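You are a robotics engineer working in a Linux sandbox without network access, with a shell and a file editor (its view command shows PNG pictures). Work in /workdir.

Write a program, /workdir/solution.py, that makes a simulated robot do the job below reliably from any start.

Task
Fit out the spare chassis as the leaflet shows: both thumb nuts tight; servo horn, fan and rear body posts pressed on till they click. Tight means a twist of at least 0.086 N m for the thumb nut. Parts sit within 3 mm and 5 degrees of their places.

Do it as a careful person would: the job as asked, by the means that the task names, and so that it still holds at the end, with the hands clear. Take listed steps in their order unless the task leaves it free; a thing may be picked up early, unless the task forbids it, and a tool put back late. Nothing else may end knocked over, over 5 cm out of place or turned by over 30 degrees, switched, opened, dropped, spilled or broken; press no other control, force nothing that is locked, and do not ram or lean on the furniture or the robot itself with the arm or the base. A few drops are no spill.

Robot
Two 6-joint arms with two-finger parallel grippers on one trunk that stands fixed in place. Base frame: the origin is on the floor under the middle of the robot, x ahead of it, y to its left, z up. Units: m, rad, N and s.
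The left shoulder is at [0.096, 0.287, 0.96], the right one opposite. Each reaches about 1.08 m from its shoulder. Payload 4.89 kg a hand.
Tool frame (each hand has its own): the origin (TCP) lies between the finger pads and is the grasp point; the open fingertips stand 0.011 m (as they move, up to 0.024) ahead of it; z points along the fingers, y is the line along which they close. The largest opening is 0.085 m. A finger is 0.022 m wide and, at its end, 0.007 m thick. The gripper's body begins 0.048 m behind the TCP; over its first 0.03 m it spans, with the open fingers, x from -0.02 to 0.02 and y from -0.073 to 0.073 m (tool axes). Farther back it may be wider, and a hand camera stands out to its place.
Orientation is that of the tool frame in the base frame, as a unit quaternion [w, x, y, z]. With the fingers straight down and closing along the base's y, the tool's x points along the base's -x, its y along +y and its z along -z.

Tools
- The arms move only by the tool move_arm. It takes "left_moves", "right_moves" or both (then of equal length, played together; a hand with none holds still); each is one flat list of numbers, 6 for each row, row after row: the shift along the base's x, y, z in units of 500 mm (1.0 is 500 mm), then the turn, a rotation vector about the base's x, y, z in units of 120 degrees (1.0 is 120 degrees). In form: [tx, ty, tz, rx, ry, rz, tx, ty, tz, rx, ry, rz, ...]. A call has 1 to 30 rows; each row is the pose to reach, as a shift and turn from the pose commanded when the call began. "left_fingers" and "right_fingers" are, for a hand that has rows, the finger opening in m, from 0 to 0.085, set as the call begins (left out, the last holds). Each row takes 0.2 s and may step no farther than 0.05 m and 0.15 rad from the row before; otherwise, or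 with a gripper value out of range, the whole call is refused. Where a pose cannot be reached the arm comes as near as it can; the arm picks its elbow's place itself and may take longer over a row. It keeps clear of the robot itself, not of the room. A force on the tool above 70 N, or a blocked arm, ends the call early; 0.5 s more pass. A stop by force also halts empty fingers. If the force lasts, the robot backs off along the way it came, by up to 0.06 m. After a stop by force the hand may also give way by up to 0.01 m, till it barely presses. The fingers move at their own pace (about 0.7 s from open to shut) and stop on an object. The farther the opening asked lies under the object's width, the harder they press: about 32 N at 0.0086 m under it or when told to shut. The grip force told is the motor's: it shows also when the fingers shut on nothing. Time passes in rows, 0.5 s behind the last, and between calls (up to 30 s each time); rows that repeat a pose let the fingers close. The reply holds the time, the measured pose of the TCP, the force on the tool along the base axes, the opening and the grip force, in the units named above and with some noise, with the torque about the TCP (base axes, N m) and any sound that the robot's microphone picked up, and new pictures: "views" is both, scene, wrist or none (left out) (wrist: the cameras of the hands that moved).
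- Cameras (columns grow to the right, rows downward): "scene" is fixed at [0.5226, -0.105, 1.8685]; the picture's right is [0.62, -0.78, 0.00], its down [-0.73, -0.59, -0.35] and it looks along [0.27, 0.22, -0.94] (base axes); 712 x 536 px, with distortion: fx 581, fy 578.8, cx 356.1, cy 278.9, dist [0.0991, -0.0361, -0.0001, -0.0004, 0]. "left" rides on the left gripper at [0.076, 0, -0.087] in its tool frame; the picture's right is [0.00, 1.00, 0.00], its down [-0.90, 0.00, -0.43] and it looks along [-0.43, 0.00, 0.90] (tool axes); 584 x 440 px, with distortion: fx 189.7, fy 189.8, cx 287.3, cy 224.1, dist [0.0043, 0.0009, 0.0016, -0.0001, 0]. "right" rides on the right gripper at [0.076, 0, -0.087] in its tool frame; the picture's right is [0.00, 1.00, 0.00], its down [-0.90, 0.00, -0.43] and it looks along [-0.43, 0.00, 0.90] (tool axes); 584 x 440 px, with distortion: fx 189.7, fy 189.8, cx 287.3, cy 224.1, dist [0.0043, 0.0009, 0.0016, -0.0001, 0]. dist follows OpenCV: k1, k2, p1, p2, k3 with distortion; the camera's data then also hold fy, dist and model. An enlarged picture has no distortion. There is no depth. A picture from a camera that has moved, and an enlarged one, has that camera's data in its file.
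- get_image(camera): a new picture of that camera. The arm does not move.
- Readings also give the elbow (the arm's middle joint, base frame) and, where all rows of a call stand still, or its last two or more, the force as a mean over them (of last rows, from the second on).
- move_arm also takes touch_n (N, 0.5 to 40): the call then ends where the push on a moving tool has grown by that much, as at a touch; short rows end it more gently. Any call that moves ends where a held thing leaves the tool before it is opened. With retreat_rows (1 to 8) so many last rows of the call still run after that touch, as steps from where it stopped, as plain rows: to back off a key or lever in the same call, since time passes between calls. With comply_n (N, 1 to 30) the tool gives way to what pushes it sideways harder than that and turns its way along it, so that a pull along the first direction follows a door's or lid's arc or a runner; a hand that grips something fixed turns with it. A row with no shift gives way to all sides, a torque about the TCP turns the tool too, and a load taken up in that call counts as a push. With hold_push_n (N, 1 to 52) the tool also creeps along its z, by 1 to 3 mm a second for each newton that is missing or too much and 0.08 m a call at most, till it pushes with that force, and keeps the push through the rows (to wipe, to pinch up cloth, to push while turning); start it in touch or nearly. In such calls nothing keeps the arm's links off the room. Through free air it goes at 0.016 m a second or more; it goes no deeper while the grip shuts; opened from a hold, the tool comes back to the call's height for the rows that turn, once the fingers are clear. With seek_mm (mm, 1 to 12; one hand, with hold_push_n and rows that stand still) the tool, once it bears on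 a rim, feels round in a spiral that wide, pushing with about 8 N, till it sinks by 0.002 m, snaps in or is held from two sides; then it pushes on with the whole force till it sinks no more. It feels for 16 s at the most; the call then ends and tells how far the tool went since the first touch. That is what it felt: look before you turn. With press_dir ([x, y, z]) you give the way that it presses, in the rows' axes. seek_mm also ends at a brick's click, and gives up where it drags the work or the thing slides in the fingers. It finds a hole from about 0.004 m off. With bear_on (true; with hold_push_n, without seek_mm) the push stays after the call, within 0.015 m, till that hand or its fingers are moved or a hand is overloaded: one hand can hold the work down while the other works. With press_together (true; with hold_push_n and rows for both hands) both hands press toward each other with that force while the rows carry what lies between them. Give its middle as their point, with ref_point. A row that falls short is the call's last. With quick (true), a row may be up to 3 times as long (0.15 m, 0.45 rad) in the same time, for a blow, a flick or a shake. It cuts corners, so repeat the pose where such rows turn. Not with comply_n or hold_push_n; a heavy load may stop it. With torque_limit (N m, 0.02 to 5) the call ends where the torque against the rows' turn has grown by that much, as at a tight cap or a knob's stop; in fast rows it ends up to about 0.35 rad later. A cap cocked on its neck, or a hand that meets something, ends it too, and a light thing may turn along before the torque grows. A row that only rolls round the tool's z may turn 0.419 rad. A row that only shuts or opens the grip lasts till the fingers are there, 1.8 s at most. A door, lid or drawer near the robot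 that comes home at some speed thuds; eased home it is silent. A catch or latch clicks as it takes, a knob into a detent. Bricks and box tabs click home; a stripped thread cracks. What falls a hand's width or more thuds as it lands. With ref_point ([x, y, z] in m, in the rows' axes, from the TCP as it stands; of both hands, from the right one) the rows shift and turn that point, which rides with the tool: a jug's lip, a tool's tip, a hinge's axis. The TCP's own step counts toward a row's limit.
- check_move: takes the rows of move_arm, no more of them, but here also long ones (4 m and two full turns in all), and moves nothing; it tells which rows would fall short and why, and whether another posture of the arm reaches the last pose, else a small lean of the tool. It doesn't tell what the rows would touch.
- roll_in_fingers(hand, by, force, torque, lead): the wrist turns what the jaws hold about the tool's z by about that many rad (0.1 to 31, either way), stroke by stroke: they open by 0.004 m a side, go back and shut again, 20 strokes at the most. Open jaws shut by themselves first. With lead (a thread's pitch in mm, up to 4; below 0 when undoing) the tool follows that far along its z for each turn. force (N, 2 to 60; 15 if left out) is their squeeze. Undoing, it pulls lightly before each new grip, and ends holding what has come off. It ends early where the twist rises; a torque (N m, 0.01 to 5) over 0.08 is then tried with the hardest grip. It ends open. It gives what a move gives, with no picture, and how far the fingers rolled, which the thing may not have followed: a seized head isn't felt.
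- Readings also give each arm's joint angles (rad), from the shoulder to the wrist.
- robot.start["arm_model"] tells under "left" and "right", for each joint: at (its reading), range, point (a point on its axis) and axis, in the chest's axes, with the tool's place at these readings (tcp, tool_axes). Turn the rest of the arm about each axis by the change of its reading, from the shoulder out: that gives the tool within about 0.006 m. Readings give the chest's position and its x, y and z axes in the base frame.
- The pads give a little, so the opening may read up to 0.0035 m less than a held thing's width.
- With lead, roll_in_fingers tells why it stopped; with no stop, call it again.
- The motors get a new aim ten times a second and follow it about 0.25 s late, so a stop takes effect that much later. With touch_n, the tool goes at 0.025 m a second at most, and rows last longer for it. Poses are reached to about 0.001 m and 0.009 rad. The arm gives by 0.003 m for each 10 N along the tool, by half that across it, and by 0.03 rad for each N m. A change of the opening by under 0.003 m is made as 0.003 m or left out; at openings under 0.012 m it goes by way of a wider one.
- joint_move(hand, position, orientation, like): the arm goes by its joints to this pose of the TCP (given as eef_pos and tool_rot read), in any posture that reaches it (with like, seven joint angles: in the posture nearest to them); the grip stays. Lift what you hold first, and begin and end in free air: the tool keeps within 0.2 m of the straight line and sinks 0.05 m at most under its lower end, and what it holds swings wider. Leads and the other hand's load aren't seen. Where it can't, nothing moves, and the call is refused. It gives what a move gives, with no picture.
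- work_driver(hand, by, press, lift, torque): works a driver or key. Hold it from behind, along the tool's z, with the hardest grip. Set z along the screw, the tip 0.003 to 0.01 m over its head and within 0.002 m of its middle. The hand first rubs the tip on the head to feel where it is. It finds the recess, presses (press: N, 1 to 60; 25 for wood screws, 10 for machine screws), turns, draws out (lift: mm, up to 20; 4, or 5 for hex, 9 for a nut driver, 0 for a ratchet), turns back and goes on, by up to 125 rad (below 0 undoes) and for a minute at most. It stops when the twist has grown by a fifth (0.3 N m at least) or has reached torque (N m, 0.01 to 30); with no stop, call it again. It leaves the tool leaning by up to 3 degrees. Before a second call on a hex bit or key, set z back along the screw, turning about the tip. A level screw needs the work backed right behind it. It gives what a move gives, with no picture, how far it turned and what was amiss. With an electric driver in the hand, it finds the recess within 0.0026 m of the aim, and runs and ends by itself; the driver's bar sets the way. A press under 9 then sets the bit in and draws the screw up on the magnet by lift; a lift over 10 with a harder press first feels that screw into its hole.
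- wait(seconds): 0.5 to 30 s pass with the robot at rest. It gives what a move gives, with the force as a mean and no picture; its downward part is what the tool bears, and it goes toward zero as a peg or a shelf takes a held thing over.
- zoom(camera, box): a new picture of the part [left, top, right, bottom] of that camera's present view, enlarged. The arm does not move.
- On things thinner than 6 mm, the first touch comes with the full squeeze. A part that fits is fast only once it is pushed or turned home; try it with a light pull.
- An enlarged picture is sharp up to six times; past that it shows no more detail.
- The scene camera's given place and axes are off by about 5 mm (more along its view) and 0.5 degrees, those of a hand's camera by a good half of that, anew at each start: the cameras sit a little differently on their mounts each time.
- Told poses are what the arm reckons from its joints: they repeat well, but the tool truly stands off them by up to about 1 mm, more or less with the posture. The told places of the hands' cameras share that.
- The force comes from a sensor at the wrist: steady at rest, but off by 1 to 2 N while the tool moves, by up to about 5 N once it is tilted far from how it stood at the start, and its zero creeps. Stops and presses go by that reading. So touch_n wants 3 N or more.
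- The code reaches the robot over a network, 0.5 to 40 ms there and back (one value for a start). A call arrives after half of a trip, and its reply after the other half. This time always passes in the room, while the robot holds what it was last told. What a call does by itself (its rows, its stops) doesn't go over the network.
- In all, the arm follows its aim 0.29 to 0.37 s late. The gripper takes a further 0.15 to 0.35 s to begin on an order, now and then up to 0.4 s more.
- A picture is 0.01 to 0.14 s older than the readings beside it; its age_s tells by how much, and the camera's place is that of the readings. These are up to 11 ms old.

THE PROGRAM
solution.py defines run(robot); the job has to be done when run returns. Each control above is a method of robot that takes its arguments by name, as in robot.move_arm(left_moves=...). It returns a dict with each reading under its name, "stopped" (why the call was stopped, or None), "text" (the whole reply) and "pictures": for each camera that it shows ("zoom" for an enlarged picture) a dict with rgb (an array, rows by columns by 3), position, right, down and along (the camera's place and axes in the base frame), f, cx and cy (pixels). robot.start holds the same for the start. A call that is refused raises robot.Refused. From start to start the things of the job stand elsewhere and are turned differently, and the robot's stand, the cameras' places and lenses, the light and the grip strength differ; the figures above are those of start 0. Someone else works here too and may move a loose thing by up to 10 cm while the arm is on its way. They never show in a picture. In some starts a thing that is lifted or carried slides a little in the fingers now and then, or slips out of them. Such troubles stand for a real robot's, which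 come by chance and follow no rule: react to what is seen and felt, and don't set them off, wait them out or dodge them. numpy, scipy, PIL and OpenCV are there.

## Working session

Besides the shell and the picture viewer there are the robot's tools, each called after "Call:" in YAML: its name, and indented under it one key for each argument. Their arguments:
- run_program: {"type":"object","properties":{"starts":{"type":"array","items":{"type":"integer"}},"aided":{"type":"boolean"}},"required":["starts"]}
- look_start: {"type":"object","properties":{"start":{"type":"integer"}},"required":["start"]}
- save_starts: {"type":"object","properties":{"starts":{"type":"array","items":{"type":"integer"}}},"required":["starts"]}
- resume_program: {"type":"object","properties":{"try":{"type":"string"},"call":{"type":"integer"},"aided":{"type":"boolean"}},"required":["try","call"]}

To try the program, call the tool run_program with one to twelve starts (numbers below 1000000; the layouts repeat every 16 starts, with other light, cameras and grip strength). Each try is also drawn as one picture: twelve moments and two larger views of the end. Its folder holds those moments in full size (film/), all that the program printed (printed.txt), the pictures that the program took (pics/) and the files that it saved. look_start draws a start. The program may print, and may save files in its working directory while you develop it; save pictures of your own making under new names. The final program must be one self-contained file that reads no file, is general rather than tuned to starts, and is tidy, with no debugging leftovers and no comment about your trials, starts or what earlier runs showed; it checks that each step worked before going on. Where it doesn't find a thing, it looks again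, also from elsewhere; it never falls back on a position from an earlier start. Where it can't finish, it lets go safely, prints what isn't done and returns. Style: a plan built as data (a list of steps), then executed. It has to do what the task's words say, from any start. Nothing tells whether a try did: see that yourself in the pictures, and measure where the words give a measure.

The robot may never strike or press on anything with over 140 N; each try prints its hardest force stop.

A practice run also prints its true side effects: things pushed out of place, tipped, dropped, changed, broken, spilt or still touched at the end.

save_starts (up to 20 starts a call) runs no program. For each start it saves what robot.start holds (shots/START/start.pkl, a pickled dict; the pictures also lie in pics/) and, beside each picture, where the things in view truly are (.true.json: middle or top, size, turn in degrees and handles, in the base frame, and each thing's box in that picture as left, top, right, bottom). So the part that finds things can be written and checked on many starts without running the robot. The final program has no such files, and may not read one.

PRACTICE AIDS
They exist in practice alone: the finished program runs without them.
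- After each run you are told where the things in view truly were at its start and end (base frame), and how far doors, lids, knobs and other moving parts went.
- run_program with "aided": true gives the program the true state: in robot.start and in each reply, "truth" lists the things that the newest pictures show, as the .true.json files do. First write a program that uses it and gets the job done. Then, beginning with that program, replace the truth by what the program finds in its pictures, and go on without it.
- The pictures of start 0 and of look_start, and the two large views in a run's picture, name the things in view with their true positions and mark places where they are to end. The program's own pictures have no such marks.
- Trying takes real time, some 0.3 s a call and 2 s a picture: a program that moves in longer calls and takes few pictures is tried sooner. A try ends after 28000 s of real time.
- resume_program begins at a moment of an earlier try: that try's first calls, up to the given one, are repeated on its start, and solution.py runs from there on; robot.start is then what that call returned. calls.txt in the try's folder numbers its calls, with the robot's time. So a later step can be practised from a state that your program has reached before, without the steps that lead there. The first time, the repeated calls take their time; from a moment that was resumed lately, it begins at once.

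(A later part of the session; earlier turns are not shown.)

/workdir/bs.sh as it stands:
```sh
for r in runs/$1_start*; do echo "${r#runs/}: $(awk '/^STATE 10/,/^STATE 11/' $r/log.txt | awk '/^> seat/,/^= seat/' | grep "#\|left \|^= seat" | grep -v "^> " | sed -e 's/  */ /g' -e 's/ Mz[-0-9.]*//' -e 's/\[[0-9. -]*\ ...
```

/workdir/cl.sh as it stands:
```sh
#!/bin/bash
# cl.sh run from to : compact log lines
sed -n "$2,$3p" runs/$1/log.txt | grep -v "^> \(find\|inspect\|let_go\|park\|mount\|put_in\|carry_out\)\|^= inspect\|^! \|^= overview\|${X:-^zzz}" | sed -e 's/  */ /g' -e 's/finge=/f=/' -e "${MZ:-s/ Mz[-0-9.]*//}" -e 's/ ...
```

Call:
run_program:
  starts: [65,66,67,69,70,71,72,73,74,75,79,80]
  aided: true

```text
start 65: the program ran to its end; ended at 1196 s after 720 calls; force stops 0; side effects: none; picture: runs/032_start65/film.png
truly, at the start (base frame, m): spare chassis middle [0.736, 0.267, 0.776], turned 104.0 degrees; saddle pack middle [0.949, 0.092, 0.751], turned 32.0 degrees; saddle pack middle [0.797, -0.157, 0.751], turned -15.0 degrees; battery strap middle [0.662, -0.054, 0.749], turned 44.0 degrees; steering servo middle [0.676, 0.579, 0.76], turned -140.0 degrees; radio receiver middle [0.958, 0.484, 0.748], turned -137.0 degrees; speed control middle [0.914, 0.327, 0.75], turned 127.0 degrees; foam bumper middle [0.856, 0.633, 0.751], turned -79.0 degrees; bumper plate middle [0.971, 0.541, 0.746], turned -172.0 degrees; thumb nut middle [0.756, -0.001, 0.751], turned -88.0 degrees; body post middle [0.842, -0.02, 0.779], turned -90.0 degrees; thumb nut middle [0.806, -0.001, 0.751], turned -72.0 degrees; body post middle [0.886, -0.02, 0.779], turned -90.0 degrees; servo horn middle [0.745, 0.51, 0.761], turned -90.0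 degrees; cooling fan middle [0.969, 0.219, 0.746], turned -171.0 degrees
truly, at the end (base frame, m): spare chassis middle [0.735, 0.265, 0.776], turned 104.0 degrees; saddle pack middle [0.785, 0.257, 0.754], turned -77.0 degrees; saddle pack middle [0.768, 0.328, 0.754], turned -76.0 degrees; battery strap middle [0.777, 0.292, 0.771], turned -76.0 degrees; steering servo middle [0.702, 0.206, 0.763], turned 104.0 degrees; radio receiver middle [0.691, 0.256, 0.751], turned 103.0 degrees; speed control middle [0.68, 0.303, 0.753], turned 104.0 degrees; foam bumper middle [0.773, 0.107, 0.754], turned 104.0 degrees; bumper plate middle [0.772, 0.112, 0.771], turned -166.0 degrees; thumb nut middle [0.757, 0.37, 0.774], turned 174.0 degrees; body post middle [0.72, 0.441, 0.805], turned -54.0 degrees; thumb nut middle [0.795, 0.213, 0.774], turned 138.0 degrees; body post middle [0.668, 0.428, 0.805], turned -54.0 degrees; servo horn middle [0.713, 0.199, 0.785], turned 103.0 degrees; cooling fan middle [0.68, 0.303, 0.767], turned 104.0 degrees
 **horn 1,1,-2 y-1 T0
failed [] real 2594 cpu 238 robot 1196 calls 719

start 66: the program ran to its end; ended at 1301 s after 777 calls; force stops 0; side effects: none; picture: runs/032_start66/film.png
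truly, at the start (base frame, m): spare chassis middle [0.705, 0.163, 0.776], turned 90.0 degrees; saddle pack middle [0.766, -0.258, 0.751], turned 101.0 degrees; saddle pack middle [0.876, 0.071, 0.751], turned -90.0 degrees; battery strap middle [0.82, -0.081, 0.762], turned 0.0 degrees; steering servo middle [0.65, 0.502, 0.76], turned -133.0 degrees; radio receiver middle [0.948, -0.014, 0.748], turned 29.0 degrees; speed control middle [0.971, -0.081, 0.75], turned -8.0 degrees; foam bumper middle [0.86, 0.564, 0.751], turned -37.0 degrees; bumper plate middle [0.921, 0.347, 0.746], turned -66.0 degrees; thumb nut middle [0.767, -0.129, 0.751], turned -89.0 degrees; body post middle [0.842, -0.12, 0.779], turned -90.0 degrees; thumb nut middle [0.798, -0.12, 0.76], turned -90.0 degrees; body post middle [0.886, -0.12, 0.779], turned -90.0 degrees; servo horn middle [0.745, 0.41, 0.761], turned -90.0 degrees; cooling fan middle [0.974, -0.265, 0.746], turned -174.0 degrees
truly, at the end (base frame, m): spare chassis middle [0.704, 0.162, 0.776], turned 90.0 degrees; saddle pack middle [0.751, 0.214, 0.754], turned 90.0 degrees; saddle pack middle [0.75, 0.142, 0.754], turned -90.0 degrees; battery strap middle [0.751, 0.178, 0.771], turned -91.0 degrees; steering servo middle [0.659, 0.113, 0.763], turned 90.0 degrees; radio receiver middle [0.659, 0.164, 0.751], turned 90.0 degrees; speed control middle [0.66, 0.212, 0.753], turned 90.0 degrees; foam bumper middle [0.703, 0.0, 0.754], turned 90.0 degrees; bumper plate middle [0.703, 0.004, 0.771], turned 0.0 degrees; thumb nut middle [0.75, 0.097, 0.774], turned -155.0 degrees; body post middle [0.678, 0.336, 0.805], turned -59.0 degrees; thumb nut middle [0.751, 0.259, 0.774], turned -146.0 degrees; body post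 middle [0.732, 0.336, 0.805], turned -62.0 degrees; servo horn middle [0.668, 0.103, 0.785], turned 90.0 degrees; cooling fan middle [0.66, 0.212, 0.767], turned -91.0 degrees
At the rear battery pack: the battery pack is no longer where it was.
At the rear battery pack: the battery pack does not go into its place.
 **horn 1,-0,-2 y0 T0
failed [] real 2743 cpu 267 robot 1301 calls 776

start 67: the program ran to its end; ended at 1244 s after 745 calls; force stops 0; side effects: none; picture: runs/032_start67/film.png
truly, at the start (base frame, m): spare chassis middle [0.824, 0.277, 0.776], turned -91.0 degrees; saddle pack middle [0.658, -0.106, 0.751], turned 100.0 degrees; saddle pack middle [0.643, 0.031, 0.751], turned 168.0 degrees; battery strap middle [0.909, 0.055, 0.746], turned -179.0 degrees; steering servo middle [0.634, 0.523, 0.76], turned -124.0 degrees; radio receiver middle [0.966, 0.361, 0.748], turned 7.0 degrees; speed control middle [0.659, 0.158, 0.75], turned -149.0 degrees; foam bumper middle [1.014, 0.527, 0.751], turned -174.0 degrees; bumper plate middle [0.794, 0.682, 0.746], turned 132.0 degrees; thumb nut middle [0.754, -0.02, 0.76], turned -90.0 degrees; body post middle [0.842, -0.02, 0.779], turned -90.0 degrees; thumb nut middle [0.839, 0.011, 0.751], turned -87.0 degrees; body post middle [0.886, -0.02, 0.779], turned -90.0 degrees; servo horn middle [0.745, 0.51, 0.761], turned -90.0 degrees; cooling fan middle [0.984, -0.035, 0.746], turned 136.0 degrees
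truly, at the end (base frame, m): spare chassis middle [0.822, 0.277, 0.776], turned -91.0 degrees; saddle pack middle [0.776, 0.297, 0.754], turned -91.0 degrees; saddle pack middle [0.775, 0.226, 0.754], turned 89.0 degrees; battery strap middle [0.775, 0.262, 0.771], turned -91.0 degrees; steering servo middle [0.869, 0.326, 0.763], turned -91.0 degrees; radio receiver middle [0.867, 0.275, 0.751], turned -91.0 degrees; speed control middle [0.866, 0.227, 0.753], turned 89.0 degrees; foam bumper middle [0.826, 0.439, 0.754], turned -91.0 degrees; bumper plate middle [0.825, 0.435, 0.771], turned 179.0 degrees; thumb nut middle [0.774, 0.181, 0.774], turned -149.0 degrees; body post middle [0.791, 0.103, 0.805], turned -80.0 degrees; thumb nut middle [0.777, 0.343, 0.774], turned 164.0 degrees; body post middle [0.845, 0.102, 0.805], turned -78.0 degrees; servo horn middle [0.86, 0.336, 0.785], turned -91.0 degrees; cooling fan middle [0.866, 0.227, 0.767], turned 90.0 degrees
 **horn 0,1,-2 y0 T0
failed [] real 2678 cpu 275 robot 1244 calls 744

start 69: the program ran to its end; ended at 1276 s after 763 calls; force stops 0; side effects: none; picture: runs/032_start69/film.png
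truly, at the start (base frame, m): spare chassis middle [0.788, 0.293, 0.776], turned -91.0 degrees; saddle pack middle [0.803, -0.118, 0.751], turned -135.0 degrees; saddle pack middle [0.788, -0.229, 0.751], turned -10.0 degrees; battery strap middle [0.842, 0.066, 0.746], turned -174.0 degrees; steering servo middle [0.783, 0.642, 0.76], turned -110.0 degrees; radio receiver middle [0.977, 0.48, 0.748], turned -144.0 degrees; speed control middle [1.002, -0.006, 0.75], turned 59.0 degrees; foam bumper middle [0.986, 0.594, 0.751], turned -141.0 degrees; bumper plate middle [0.959, 0.342, 0.746], turned -169.0 degrees; thumb nut middle [0.759, -0.005, 0.751], turned -87.0 degrees; body post middle [0.842, -0.02, 0.779], turned -90.0 degrees; thumb nut middle [0.811, 0.008, 0.751], turned -91.0 degrees; body post middle [0.886, -0.02, 0.779], turned -90.0 degrees; servo horn middle [0.745, 0.51, 0.761], turned -90.0 degrees; cooling fan middle [0.953, 0.197, 0.746], turned -177.0 degrees
truly, at the end (base frame, m): spare chassis middle [0.786, 0.292, 0.776], turned -91.0 degrees; saddle pack middle [0.74, 0.313, 0.754], turned -91.0 degrees; saddle pack middle [0.738, 0.241, 0.754], turned 89.0 degrees; battery strap middle [0.738, 0.278, 0.771], turned -92.0 degrees; steering servo middle [0.833, 0.341, 0.763], turned -91.0 degrees; radio receiver middle [0.831, 0.29, 0.751], turned -91.0 degrees; speed control middle [0.83, 0.242, 0.753], turned 89.0 degrees; foam bumper middle [0.79, 0.454, 0.754], turned -91.0 degrees; bumper plate middle [0.79, 0.45, 0.771], turned 179.0 degrees; thumb nut middle [0.737, 0.196, 0.774], turned -71.0 degrees; body post middle [0.755, 0.119, 0.805], turned -74.0 degrees; thumb nut middle [0.741, 0.358, 0.774], turned -135.0 degrees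; body post middle [0.809, 0.117, 0.805], turned -77.0 degrees; servo horn middle [0.824, 0.351, 0.785], turned -92.0 degrees; cooling fan middle [0.83, 0.242, 0.767], turned 179.0 degrees
 **horn 0,1,-2 y-1 T0
failed [] real 2734 cpu 269 robot 1276 calls 762

start 70: the program ran to its end; ended at 1688 s after 1013 calls; force stops 0; side effects: none; picture: runs/032_start70/film.png
truly, at the start (base frame, m): spare chassis middle [0.665, 0.255, 0.776], turned -81.0 degrees; saddle pack middle [0.891, -0.097, 0.751], turned 157.0 degrees; saddle pack middle [0.659, -0.052, 0.751], turned -43.0 degrees; battery strap middle [0.96, -0.196, 0.746], turned -154.0 degrees; steering servo middle [0.975, 0.479, 0.76], turned -141.0 degrees; radio receiver middle [0.855, 0.343, 0.748], turned 80.0 degrees; speed control middle [0.888, 0.283, 0.75], turned -118.0 degrees; foam bumper middle [0.939, 0.694, 0.751], turned -23.0 degrees; bumper plate middle [0.941, 0.395, 0.746], turned 159.0 degrees; thumb nut middle [0.754, -0.02, 0.76], turned -90.0 degrees; body post middle [0.842, -0.02, 0.779], turned -90.0 degrees; thumb nut middle [0.787, 0.012, 0.751], turned -92.0 degrees; body post middle [0.886, -0.02, 0.779], turned -90.0 degrees; servo horn middle [0.745, 0.51, 0.761], turned -90.0 degrees; cooling fan middle [1.024, -0.001, 0.746], turned -99.0 degrees
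truly, at the end (base frame, m): spare chassis middle [0.663, 0.254, 0.776], turned -81.0 degrees; saddle pack middle [0.626, 0.196, 0.754], turned -81.0 degrees; saddle pack middle [0.615, 0.266, 0.754], turned 99.0 degrees; battery strap middle [0.619, 0.231, 0.771], turned -81.0 degrees; steering servo middle [0.7, 0.31, 0.763], turned -81.0 degrees; radio receiver middle [0.708, 0.26, 0.751], turned -81.0 degrees; speed control middle [0.715, 0.213, 0.753], turned 99.0 degrees; foam bumper middle [0.638, 0.415, 0.754], turned -81.0 degrees; bumper plate middle [0.639, 0.41, 0.771], turned -171.0 degrees; thumb nut middle [0.632, 0.151, 0.774], turned -96.0 degrees; body post middle [0.664, 0.078, 0.805], turned -89.0 degrees; thumb nut middle [0.607, 0.311, 0.774], turned 27.0 degrees; body post middle [0.717, 0.086, 0.805], turned -85.0 degrees; servo horn middle [0.69, 0.319, 0.785], turned -82.0 degrees; cooling fan middle [0.715, 0.213, 0.767], turned -171.0 degrees
At the front battery pack: the left arm did not arrive (stopped in row 11 (left hand): the held thing left the tool; the commanded pose is now the measured one).
At the rear battery pack: the fingers met something on the way to the battery pack.
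At the foam bumper: the left arm did not arrive (stopped in row 10 (left hand): the held thing left the tool; the commanded pose is now the measured one).
 **bumper 0,0,0 y0 T180
failed [] real 3520 cpu 393 robot 1688 calls 1012

start 71: the program ran to its end; ended at 1370 s after 807 calls; force stops 0; side effects: none; picture: runs/032_start71/film.png
truly, at the start (base frame, m): spare chassis middle [0.746, 0.267, 0.776], turned 86.0 degrees; saddle pack middle [0.845, -0.214, 0.751], turned 88.0 degrees; saddle pack middle [0.923, -0.1, 0.751], turned -40.0 degrees; battery strap middle [0.717, -0.129, 0.746], turned -70.0 degrees; steering servo middle [0.643, 0.563, 0.76], turned -156.0 degrees; radio receiver middle [0.944, 0.315, 0.748], turned 178.0 degrees; speed control middle [0.9, 0.459, 0.75], turned -109.0 degrees; foam bumper middle [1.045, 0.511, 0.751], turned 132.0 degrees; bumper plate middle [0.795, 0.7, 0.746], turned -74.0 degrees; thumb nut middle [0.754, -0.02, 0.76], turned -90.0 degrees; body post middle [0.842, -0.02, 0.779], turned -90.0 degrees; thumb nut middle [0.806, 0.0, 0.751], turned -86.0 degrees; body post middle [0.886, -0.02, 0.779], turned -90.0 degrees; servo horn middle [0.745, 0.51, 0.761], turned -90.0 degrees; cooling fan middle [0.891, 0.137, 0.746], turned -110.0 degrees
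truly, at the end (base frame, m): spare chassis middle [0.744, 0.266, 0.776], turned 85.0 degrees; saddle pack middle [0.795, 0.315, 0.754], turned 86.0 degrees; saddle pack middle [0.789, 0.243, 0.754], turned 85.0 degrees; battery strap middle [0.793, 0.278, 0.771], turned 85.0 degrees; steering servo middle [0.696, 0.22, 0.763], turned 85.0 degrees; radio receiver middle [0.7, 0.271, 0.751], turned -95.0 degrees; speed control middle [0.704, 0.318, 0.753], turned -95.0 degrees; foam bumper middle [0.731, 0.103, 0.754], turned 85.0 degrees; bumper plate middle [0.732, 0.109, 0.771], turned 175.0 degrees; thumb nut middle [0.798, 0.359, 0.774], turned -151.0 degrees; body post middle [0.731, 0.441, 0.805], turned -45.0 degrees; thumb nut middle [0.786, 0.197, 0.774], turned 86.0 degrees; body post middle [0.785, 0.437, 0.805], turned -68.0 degrees; servo horn middle [0.704, 0.209, 0.785], turned 85.0 degrees; cooling fan middle [0.704, 0.318, 0.767], turned -94.0 degrees
At the rear battery pack: the battery pack is no longer where it was.
 **horn -0,-1,-2 y0 T0
failed [] real 2962 cpu 313 robot 1370 calls 806

start 72: the program ran to its end; ended at 1177 s after 726 calls; force stops 0; side effects: none; picture: runs/032_start72/film.png
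truly, at the start (base frame, m): spare chassis middle [0.725, 0.067, 0.776], turned -94.0 degrees; saddle pack middle [0.742, -0.365, 0.751], turned 8.0 degrees; saddle pack middle [0.879, -0.045, 0.751], turned 108.0 degrees; battery strap middle [0.717, -0.177, 0.756], turned -177.0 degrees; steering servo middle [0.858, 0.415, 0.76], turned 144.0 degrees; radio receiver middle [1.005, 0.249, 0.748], turned 75.0 degrees; speed control middle [0.913, 0.098, 0.75], turned 145.0 degrees; foam bumper middle [0.782, 0.455, 0.751], turned -174.0 degrees; bumper plate middle [0.945, 0.488, 0.746], turned -84.0 degrees; thumb nut middle [0.754, -0.22, 0.76], turned -90.0 degrees; body post middle [0.842, -0.22, 0.779], turned -90.0 degrees; thumb nut middle [0.809, -0.216, 0.755], turned -86.0 degrees; body post middle [0.886, -0.22, 0.779], turned -90.0 degrees; servo horn middle [0.745, 0.31, 0.761], turned -90.0 degrees; cooling fan middle [0.902, -0.306, 0.746], turned 84.0 degrees
truly, at the end (base frame, m): spare chassis middle [0.723, 0.066, 0.776], turned -94.0 degrees; saddle pack middle [0.674, 0.018, 0.754], turned 86.0 degrees; saddle pack middle [0.678, 0.09, 0.754], turned -94.0 degrees; battery strap middle [0.675, 0.054, 0.771], turned -94.0 degrees; steering servo middle [0.772, 0.113, 0.763], turned -94.0 degrees; radio receiver middle [0.768, 0.062, 0.751], turned -94.0 degrees; speed control middle [0.765, 0.014, 0.753], turned 86.0 degrees; foam bumper middle [0.735, 0.229, 0.754], turned -94.0 degrees; bumper plate middle [0.734, 0.223, 0.771], turned 176.0 degrees; thumb nut middle [0.67, -0.027, 0.774], turned -20.0 degrees; body post middle [0.684, -0.105, 0.805], turned -76.0 degrees; thumb nut middle [0.681, 0.134, 0.774], turned 135.0 degrees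; body post middle [0.738, -0.109, 0.805], turned -91.0 degrees; servo horn middle [0.764, 0.124, 0.785], turned -95.0 degrees; cooling fan middle [0.765, 0.014, 0.767], turned 175.0 degrees
At the rear battery pack: the battery pack is no longer where it was.
 **horn -1,1,-2 y-1 T0
failed [] real 2608 cpu 268 robot 1177 calls 725

start 73: the program ran to its end; ended at 1436 s after 825 calls; force stops 0; side effects: none; picture: runs/032_start73/film.png
truly, at the start (base frame, m): spare chassis middle [0.811, 0.178, 0.776], turned -92.0 degrees; saddle pack middle [0.82, -0.293, 0.751], turned -58.0 degrees; saddle pack middle [1.046, -0.15, 0.751], turned -47.0 degrees; battery strap middle [0.791, -0.04, 0.748], turned 167.0 degrees; steering servo middle [0.675, 0.503, 0.76], turned 62.0 degrees; radio receiver middle [0.968, 0.159, 0.748], turned -95.0 degrees; speed control middle [0.954, 0.261, 0.75], turned 154.0 degrees; foam bumper middle [0.971, 0.496, 0.751], turned -95.0 degrees; bumper plate middle [0.951, 0.368, 0.746], turned -108.0 degrees; thumb nut middle [0.754, -0.12, 0.76], turned -90.0 degrees; body post middle [0.842, -0.12, 0.779], turned -90.0 degrees; thumb nut middle [0.798, -0.12, 0.76], turned -90.0 degrees; body post middle [0.886, -0.12, 0.779], turned -90.0 degrees; servo horn middle [0.745, 0.41, 0.761], turned -90.0 degrees; cooling fan middle [0.961, 0.027, 0.746], turned 134.0 degrees
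truly, at the end (base frame, m): spare chassis middle [0.81, 0.177, 0.776], turned -92.0 degrees; saddle pack middle [0.764, 0.198, 0.754], turned 88.0 degrees; saddle pack middle [0.763, 0.127, 0.754], turned -92.0 degrees; battery strap middle [0.763, 0.163, 0.771], turned 88.0 degrees; steering servo middle [0.857, 0.226, 0.763], turned -91.0 degrees; radio receiver middle [0.855, 0.175, 0.751], turned 88.0 degrees; speed control middle [0.854, 0.128, 0.753], turned 88.0 degrees; foam bumper middle [0.815, 0.34, 0.754], turned -92.0 degrees; bumper plate middle [0.815, 0.335, 0.771], turned 178.0 degrees; thumb nut middle [0.761, 0.082, 0.774], turned -50.0 degrees; body post middle [0.778, 0.004, 0.805], turned -76.0 degrees; thumb nut middle [0.766, 0.244, 0.774], turned -168.0 degrees; body post middle [0.832, 0.003, 0.805], turned -94.0 degrees; servo horn middle [0.848, 0.236, 0.785], turned -92.0 degrees; cooling fan middle [0.854, 0.128, 0.767], turned 88.0 degrees
At the rear battery pack: the fingers did not close on the battery pack.
all in place
failed [] real 3067 cpu 385 robot 1436 calls 824

start 74: the program ran to its end; ended at 1375 s after 805 calls; force stops 0; side effects: none; picture: runs/032_start74/film.png
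truly, at the start (base frame, m): spare chassis middle [0.713, 0.144, 0.776], turned -86.0 degrees; saddle pack middle [0.742, -0.235, 0.751], turned -8.0 degrees; saddle pack middle [0.963, -0.045, 0.751], turned 88.0 degrees; battery strap middle [0.874, 0.062, 0.746], turned 79.0 degrees; steering servo middle [0.923, 0.537, 0.76], turned 45.0 degrees; radio receiver middle [0.657, 0.369, 0.748], turned -65.0 degrees; speed control middle [0.91, 0.23, 0.75], turned 141.0 degrees; foam bumper middle [1.037, 0.463, 0.751], turned -91.0 degrees; bumper plate middle [0.791, 0.509, 0.746], turned -61.0 degrees; thumb nut middle [0.754, -0.17, 0.76], turned -90.0 degrees; body post middle [0.842, -0.17, 0.779], turned -90.0 degrees; thumb nut middle [0.8, -0.147, 0.751], turned -89.0 degrees; body post middle [0.886, -0.17, 0.779], turned -90.0 degrees; servo horn middle [0.745, 0.36, 0.761], turned -90.0 degrees; cooling fan middle [0.958, 0.141, 0.746], turned -4.0 degrees
truly, at the end (base frame, m): spare chassis middle [0.712, 0.143, 0.776], turned -86.0 degrees; saddle pack middle [0.669, 0.088, 0.754], turned 94.0 degrees; saddle pack middle [0.664, 0.16, 0.754], turned 93.0 degrees; battery strap middle [0.666, 0.125, 0.771], turned 93.0 degrees; steering servo middle [0.754, 0.197, 0.763], turned -86.0 degrees; radio receiver middle [0.757, 0.146, 0.751], turned -86.0 degrees; speed control middle [0.76, 0.098, 0.753], turned 93.0 degrees; foam bumper middle [0.701, 0.306, 0.754], turned -87.0 degrees; bumper plate middle [0.702, 0.301, 0.771], turned 4.0 degrees; thumb nut middle [0.672, 0.044, 0.774], turned -22.0 degrees; body post middle [0.696, -0.032, 0.805], turned -85.0 degrees; thumb nut middle [0.661, 0.205, 0.774], turned 55.0 degrees; body post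 middle [0.75, -0.028, 0.805], turned -85.0 degrees; servo horn middle [0.745, 0.206, 0.785], turned -87.0 degrees; cooling fan middle [0.76, 0.098, 0.767], turned -87.0 degrees
At the battery side body post: the right arm did not arrive (stopped in row 7 (right hand): the held thing left the tool; the commanded pose is now the measured one).
At the battery side body post: the right arm did not arrive (stopped in row 14 (right hand): the held thing left the tool; the commanded pose is now the measured one).
At the battery side body post: the left arm did not arrive (stopped in row 6 (left hand): the held thing left the tool; the commanded pose is now the measured one).
 **horn -0,1,-2 y-1 T0
failed [] real 2903 cpu 304 robot 1375 calls 804

start 75: the program ran to its end; ended at 1309 s after 787 calls; force stops 0; side effects: none; picture: runs/032_start75/film.png
truly, at the start (base frame, m): spare chassis middle [0.75, 0.102, 0.776], turned -95.0 degrees; saddle pack middle [0.687, -0.278, 0.751], turned -140.0 degrees; saddle pack middle [0.853, -0.31, 0.751], turned -178.0 degrees; battery strap middle [0.82, -0.131, 0.762], turned 0.0 degrees; steering servo middle [0.676, 0.591, 0.76], turned -14.0 degrees; radio receiver middle [0.918, 0.507, 0.748], turned 18.0 degrees; speed control middle [0.978, -0.12, 0.75], turned -43.0 degrees; foam bumper middle [0.736, 0.435, 0.751], turned 97.0 degrees; bumper plate middle [0.982, 0.387, 0.746], turned 15.0 degrees; thumb nut middle [0.754, -0.17, 0.76], turned -90.0 degrees; body post middle [0.842, -0.17, 0.779], turned -90.0 degrees; thumb nut middle [0.798, -0.17, 0.76], turned -90.0 degrees; body post middle [0.886, -0.17, 0.779], turned -90.0 degrees; servo horn middle [0.745, 0.36, 0.761], turned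 -90.0 degrees; cooling fan middle [0.899, -0.02, 0.746], turned 177.0 degrees
truly, at the end (base frame, m): spare chassis middle [0.748, 0.101, 0.776], turned -95.0 degrees; saddle pack middle [0.697, 0.054, 0.754], turned -95.0 degrees; saddle pack middle [0.704, 0.125, 0.754], turned -95.0 degrees; battery strap middle [0.7, 0.09, 0.771], turned 85.0 degrees; steering servo middle [0.798, 0.147, 0.763], turned -95.0 degrees; radio receiver middle [0.794, 0.096, 0.751], turned -95.0 degrees; speed control middle [0.789, 0.049, 0.753], turned -95.0 degrees; foam bumper middle [0.763, 0.263, 0.754], turned -95.0 degrees; bumper plate middle [0.763, 0.258, 0.771], turned -5.0 degrees; thumb nut middle [0.693, 0.009, 0.774], turned -70.0 degrees; body post middle [0.705, -0.069, 0.805], turned -77.0 degrees; thumb nut middle [0.708, 0.17, 0.774], turned 155.0 degrees; body post middle [0.759, -0.074, 0.805], turned -95.0 degrees; servo horn middle [0.79, 0.158, 0.785], turned -96.0 degrees; cooling fan middle [0.789, 0.049, 0.767], turned -96.0 degrees
 **horn -0,1,-2 y-1 T0
failed [] real 2905 cpu 293 robot 1309 calls 786

start 79: the program ran to its end; ended at 1467 s after 861 calls; force stops 0; side effects: none; picture: runs/032_start79/film.png
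truly, at the start (base frame, m): spare chassis middle [0.791, 0.068, 0.776], turned -92.0 degrees; saddle pack middle [0.72, -0.43, 0.751], turned -25.0 degrees; saddle pack middle [0.954, -0.284, 0.751], turned 15.0 degrees; battery strap middle [0.82, -0.181, 0.762], turned 0.0 degrees; steering servo middle [0.806, 0.422, 0.76], turned -65.0 degrees; radio receiver middle [0.645, 0.248, 0.748], turned -178.0 degrees; speed control middle [1.0, 0.06, 0.75], turned -164.0 degrees; foam bumper middle [0.97, 0.283, 0.751], turned 0.0 degrees; bumper plate middle [0.961, 0.469, 0.746], turned 103.0 degrees; thumb nut middle [0.775, -0.225, 0.754], turned -102.0 degrees; body post middle [0.842, -0.22, 0.779], turned -90.0 degrees; thumb nut middle [0.81, -0.223, 0.755], turned -96.0 degrees; body post middle [0.886, -0.22, 0.779], turned -90.0 degrees; servo horn middle [0.745, 0.31, 0.761], turned -90.0 degrees; cooling fan middle [0.964, -0.042, 0.746], turned 164.0 degrees
truly, at the end (base frame, m): spare chassis middle [0.789, 0.067, 0.776], turned -92.0 degrees; saddle pack middle [0.742, 0.088, 0.754], turned 88.0 degrees; saddle pack middle [0.741, 0.016, 0.754], turned 89.0 degrees; battery strap middle [0.741, 0.052, 0.771], turned 88.0 degrees; steering servo middle [0.836, 0.116, 0.763], turned -92.0 degrees; radio receiver middle [0.834, 0.065, 0.751], turned 88.0 degrees; speed control middle [0.833, 0.017, 0.753], turned 88.0 degrees; foam bumper middle [0.793, 0.229, 0.754], turned -92.0 degrees; bumper plate middle [0.793, 0.224, 0.771], turned 178.0 degrees; thumb nut middle [0.74, -0.029, 0.774], turned -91.0 degrees; body post middle [0.757, -0.106, 0.805], turned -87.0 degrees; thumb nut middle [0.744, 0.133, 0.774], turned 62.0 degrees; body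 post middle [0.811, -0.108, 0.805], turned -88.0 degrees; servo horn middle [0.827, 0.126, 0.785], turned -91.0 degrees; cooling fan middle [0.833, 0.017, 0.767], turned 89.0 degrees
all in place
failed [] real 3182 cpu 332 robot 1467 calls 860

start 80: the program ran to its end; ended at 1226 s after 715 calls; force stops 0; side effects: none; picture: runs/032_start80/film.png
truly, at the start (base frame, m): spare chassis middle [0.712, 0.206, 0.776], turned -76.0 degrees; saddle pack middle [0.904, -0.254, 0.751], turned 92.0 degrees; saddle pack middle [0.834, -0.181, 0.751], turned 89.0 degrees; battery strap middle [0.767, -0.035, 0.762], turned -1.0 degrees; steering servo middle [0.819, 0.563, 0.76], turned -142.0 degrees; radio receiver middle [0.899, 0.199, 0.748], turned -107.0 degrees; speed control middle [0.984, 0.419, 0.75], turned 82.0 degrees; foam bumper middle [1.033, 0.528, 0.751], turned -138.0 degrees; bumper plate middle [0.711, 0.556, 0.746], turned -98.0 degrees; thumb nut middle [0.754, -0.07, 0.76], turned -90.0 degrees; body post middle [0.842, -0.07, 0.779], turned -90.0 degrees; thumb nut middle [0.798, -0.07, 0.76], turned -90.0 degrees; body post middle [0.886, -0.07, 0.779], turned -90.0 degrees; servo horn middle [0.745, 0.46, 0.761], turned -90.0 degrees; cooling fan middle [0.896, -0.137, 0.746], turned 62.0 degrees
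truly, at the end (base frame, m): spare chassis middle [0.71, 0.205, 0.776], turned -75.0 degrees; saddle pack middle [0.66, 0.212, 0.754], turned -75.0 degrees; saddle pack middle [0.679, 0.143, 0.754], turned -75.0 degrees; battery strap middle [0.669, 0.177, 0.771], turned -75.0 degrees; steering servo middle [0.741, 0.264, 0.763], turned -75.0 degrees; radio receiver middle [0.754, 0.216, 0.751], turned 105.0 degrees; speed control middle [0.766, 0.169, 0.753], turned -75.0 degrees; foam bumper middle [0.668, 0.362, 0.754], turned -75.0 degrees; bumper plate middle [0.669, 0.357, 0.771], turned -165.0 degrees; thumb nut middle [0.69, 0.099, 0.774], turned -104.0 degrees; body post middle [0.728, 0.03, 0.805], turned -78.0 degrees; thumb nut middle [0.648, 0.256, 0.774], turned 27.0 degrees; body post middle [0.781, 0.043, 0.805], turned -79.0 degrees; servo horn middle [0.73, 0.272, 0.785], turned -76.0 degrees; cooling fan middle [0.766, 0.169, 0.767], turned 105.0 degrees
At the speed control: the speed control is no longer where it was.
all in place
failed [] real 2623 cpu 283 robot 1226 calls 714
```

```bash
cd /workdir; a=$(grep -n "STATE 10" runs/032_start70/log.txt | cut -d: -f1); b=$(grep -n "STATE 11" runs/032_start70/log.txt | cut -d: -f1); W=150 X="^ *#\|^ *~\|^ *fit \|^ *left\|^ *view\|^. lift\|^ *held" ./cl.sh 032_start70 $a $b | head -50; grep -B2 "PRINT At the foam" runs/032_start70/log.txt | grep "#" | cut -c1-120; bash bs.sh 032
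```

```text
STATE 10 call 856
= locate bumper [939.2 692.5 740. ] T0.0 y-22.2 True -> 0.957 [939. 693.8 740.6] T0.0 y-22.7 
= route bumper bumper -> left c4.4 lean 7/7 w42/54/46 True [3s]
> pick bumper left c4.4 lean 7/7 w42/54/46
> line_up left bumper bumper [0. 0. 0.] T0.0 y0.0
PRINT At the bumper: the left arm did not arrive (stopped in row 10 (left hand): the held thing left the tool; the commanded pose is now the measured 
> recover bumper
= locate bumper [721.9 492.8 747.1] T0.7 y-64.7 True -> 0.249 [747.6 531.4 807. ] T77.8 y165.9 [9s]
 matches bumper 0.86 [780.1 589.9 746. ] T0.0 y124.5 [4s]
= locate bumper [780.1 589.9 746. ] T0.0 y124.5 True -> 1.03 [781. 591.3 740.1] T0.0 y125.3 
= route bumper bumper -> left c5.3 lean 8/7 w42/54/46 True 
> pick bumper left c5.3 lean 8/7 w42/54/46
> line_up left bumper bumper [0. 0. 0.] T0.0 y0.0
> seat left bumper bumper False
= seat left bumper bumper False -> True 
> confirm bumper bumper 0 1
 confirmed bumper shares [0.87 0.87] off 0.4 0.2
STATE 11 call 920
032_start65:  75.9 t4.0 w36.3 g4 T 65.6 t9 w36.3 g3 LEFT 35.4=>True 
032_start66:  76.3 t4.0 w35.2 g5 T 66.7 t9 w35.2 g5 10.1=>True 
032_start67:  75.7 t4.0 w36.0 g4 T 31.8 t9 w36.0 g4 9.6=>True 
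032_start69:  75.8 t4.0 w35.6 g4 T 66.8 t9 w35.2 g4 9.6=>True 
032_start70:  75.9 t4.0 w37.1 g3 T 66.5 t9 w37.1 g3 9.3=>True 
032_start71:  76.0 t4.0 w40.9 g9 T 43.9 t9 w42.0 g16 9.8=>True 
032_start72:  76.2 t4.0 w37.7 g3 9.2=>True 
032_start73:  75.6 t4.0 w36.9 g3 9.4=>True 
032_start74:  76.0 t4.0 w37.2 g4 T 66.1 t9 w37.2 g4 9.3=>True 
032_start75:  76.3 t4.0 w35.6 g5 T 68.1 t9 w35.3 g4 10.4=>True 
032_start79:  75.9 t4.0 w37.4 g3 T 66.0 t9 w36.6 g2 LEFT 38.9=>True 
032_start80:  75.9 t4.0 w37.1 g3 9.0=>True 
```

```bash
cd /workdir && a=$(grep -n "STATE 6" runs/032_start66/log.txt | cut -d: -f1); b=$(grep -n "STATE 7" runs/032_start66/log.txt | cut -d: -f1); W=125 X="^ *#\|^ *~\|^ *fit refit\|^ *view\|^. lift" ./cl.sh 032_start66 $a $b | head -60
```

```text
STATE 6 call 245
= locate pack [ 766.1 -257.3 739.9] T0.0 y100.7 True -> 0.981 [ 766. -257.2 740. ] T0.0 y100.7 
= route pack rear pack -> right c5.1 lean 15/15 w45/57/49 True 
> pick pack right c5.1 lean 15/15 w45/57/49
 fit pick pack 0.00 d[-0.07 0. -0. ] r[-0. -0. -0.02] -> [ 765.9 -257.2 740. ] T0.0 y-79.3
PRINT At the rear pack: the pack is no longer where it was.
> recover pack
= locate pack [ 766. -257.2 740. ] T0.0 y-79.3 True -> 0 [ 823.4 -253.4 809.1] T34.1 y-24.2 [13s]
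 matches pack 0.65 [ 846.8 -256.7 746. ] T0.0 y102.0 | 0.52 [ 852.2 -257.2 740. ] T0.0 y108.1 [1s]
= locate pack [ 846.8 -256.7 746. ] T0.0 y102.0 True -> 0.889 [ 850.2 -257. 740.1] T0.0 y101.3 
= route pack rear pack -> right c5.3 lean 15/15 w45/57/49 True 
> pick pack right c5.3 lean 15/15 w45/57/49
 fit pick pack 0.93 d[-0.3 -0.43 -0.14] r[-0.04 -0.02 0.02] -> [ 849.9 -257.4 739.9] T0.0 y-78.7
 fit learn_held pack 0.90 d[0.07 0.08 0.01] r[ 0.01 -0.14 -0.2 ] -> [ 850.2 -257.5 739.8] T0.2 y-78.6
> line_up right pack rear pack [0. 0. 0.] T0.0 y180.0
 held pack 0.96/0.96 d[ 0.03 -0.04 0.04] r[0.02 0.09 0.05]
 held pack 0.95/0.96 d[ 0.01 0.02 -0.06] r[ 0.01 -0.08 0.02]
> seat right pack rear pack False
 left 11.0
 left 3.0
 left 2.9
= seat right pack rear pack False -> False 
> line_up right pack rear pack [0. 0. 0.] T0.0 y180.0
 held pack 0.95/0.96 d[-0.01 -0.03 0.04] r[0.03 0.04 0. ]
 held pack 0.96/0.96 d[ 0.04 0.01 -0.05] r[ 0. -0.06 -0.01]
> seat right pack rear pack True
 left 10.9
 left 2.7
 left 2.4
= seat right pack rear pack True -> False 
> line_up right pack rear pack [0. 0. 0.] T0.0 y180.0
 held pack 0.96/0.96 d[-0.03 -0.02 0.06] r[0.02 0.11 0.05]
 held pack 0.96/0.97 d[-0. 0. -0.05] r[ 0. -0.09 0.02]
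> seat right pack rear pack False
 left 10.8
 left 3.0
 left 2.8
= seat right pack rear pack False -> False 
> line_up right pack rear pack [0. 0. 0.] T0.0 y180.0
 held pack 0.95/0.95 d[ 0.01 -0.03 0.02] r[ 0.04 0.07 -0. ]
 held pack 0.96/0.96 d[ 0. 0.02 -0.03] r[ 0. -0.09 0. ]
> seat right pack rear pack True
 left 10.8
 left 3.1
 left 3.3
 left 3.0
= seat right pack rear pack True -> False 
PRINT At the rear pack: the pack does not go into its place.
> recover pack
= place_aside right pack -> [660. -90. 740.2] T0.4 y-90.0 
= locate pack [659.6 -89.8 740.3] T0.3 y-90.2 True -> 0.979 [660.1 -88.9 739.9] T0.0 y-89.9 
= route pack rear pack -> left c2.9 lean 0/0 w45/57/49 True [3s]
> pick pack left c2.9 lean 0/0 w45/57/49
 fit pick pack 0.94 d[ 0.04 -1.89 -0.14] r[ 0. 0. -0.06] -> [660.1 -90.8 739.8] T0.0 y-90.0
 fit learn_held pack 0.91 d[ 0.17 -0. 0.06] r[ 0.01 -0.01 0.03] -> [659.8 -90.9 739.7] T0.1 y-89.9
> line_up left pack rear pack [0. 0. 0.] T0.0 y180.0
 held pack 0.97/0.98 d[ 0.02 -0.01 -0.05] r[ 0. -0.02 -0.08]
 held pack 0.98/0.98 d[ 0.05 0.02 -0.06] r[-0.02 -0.03 -0.02]
> seat left pack rear pack False
 left 11.0
```

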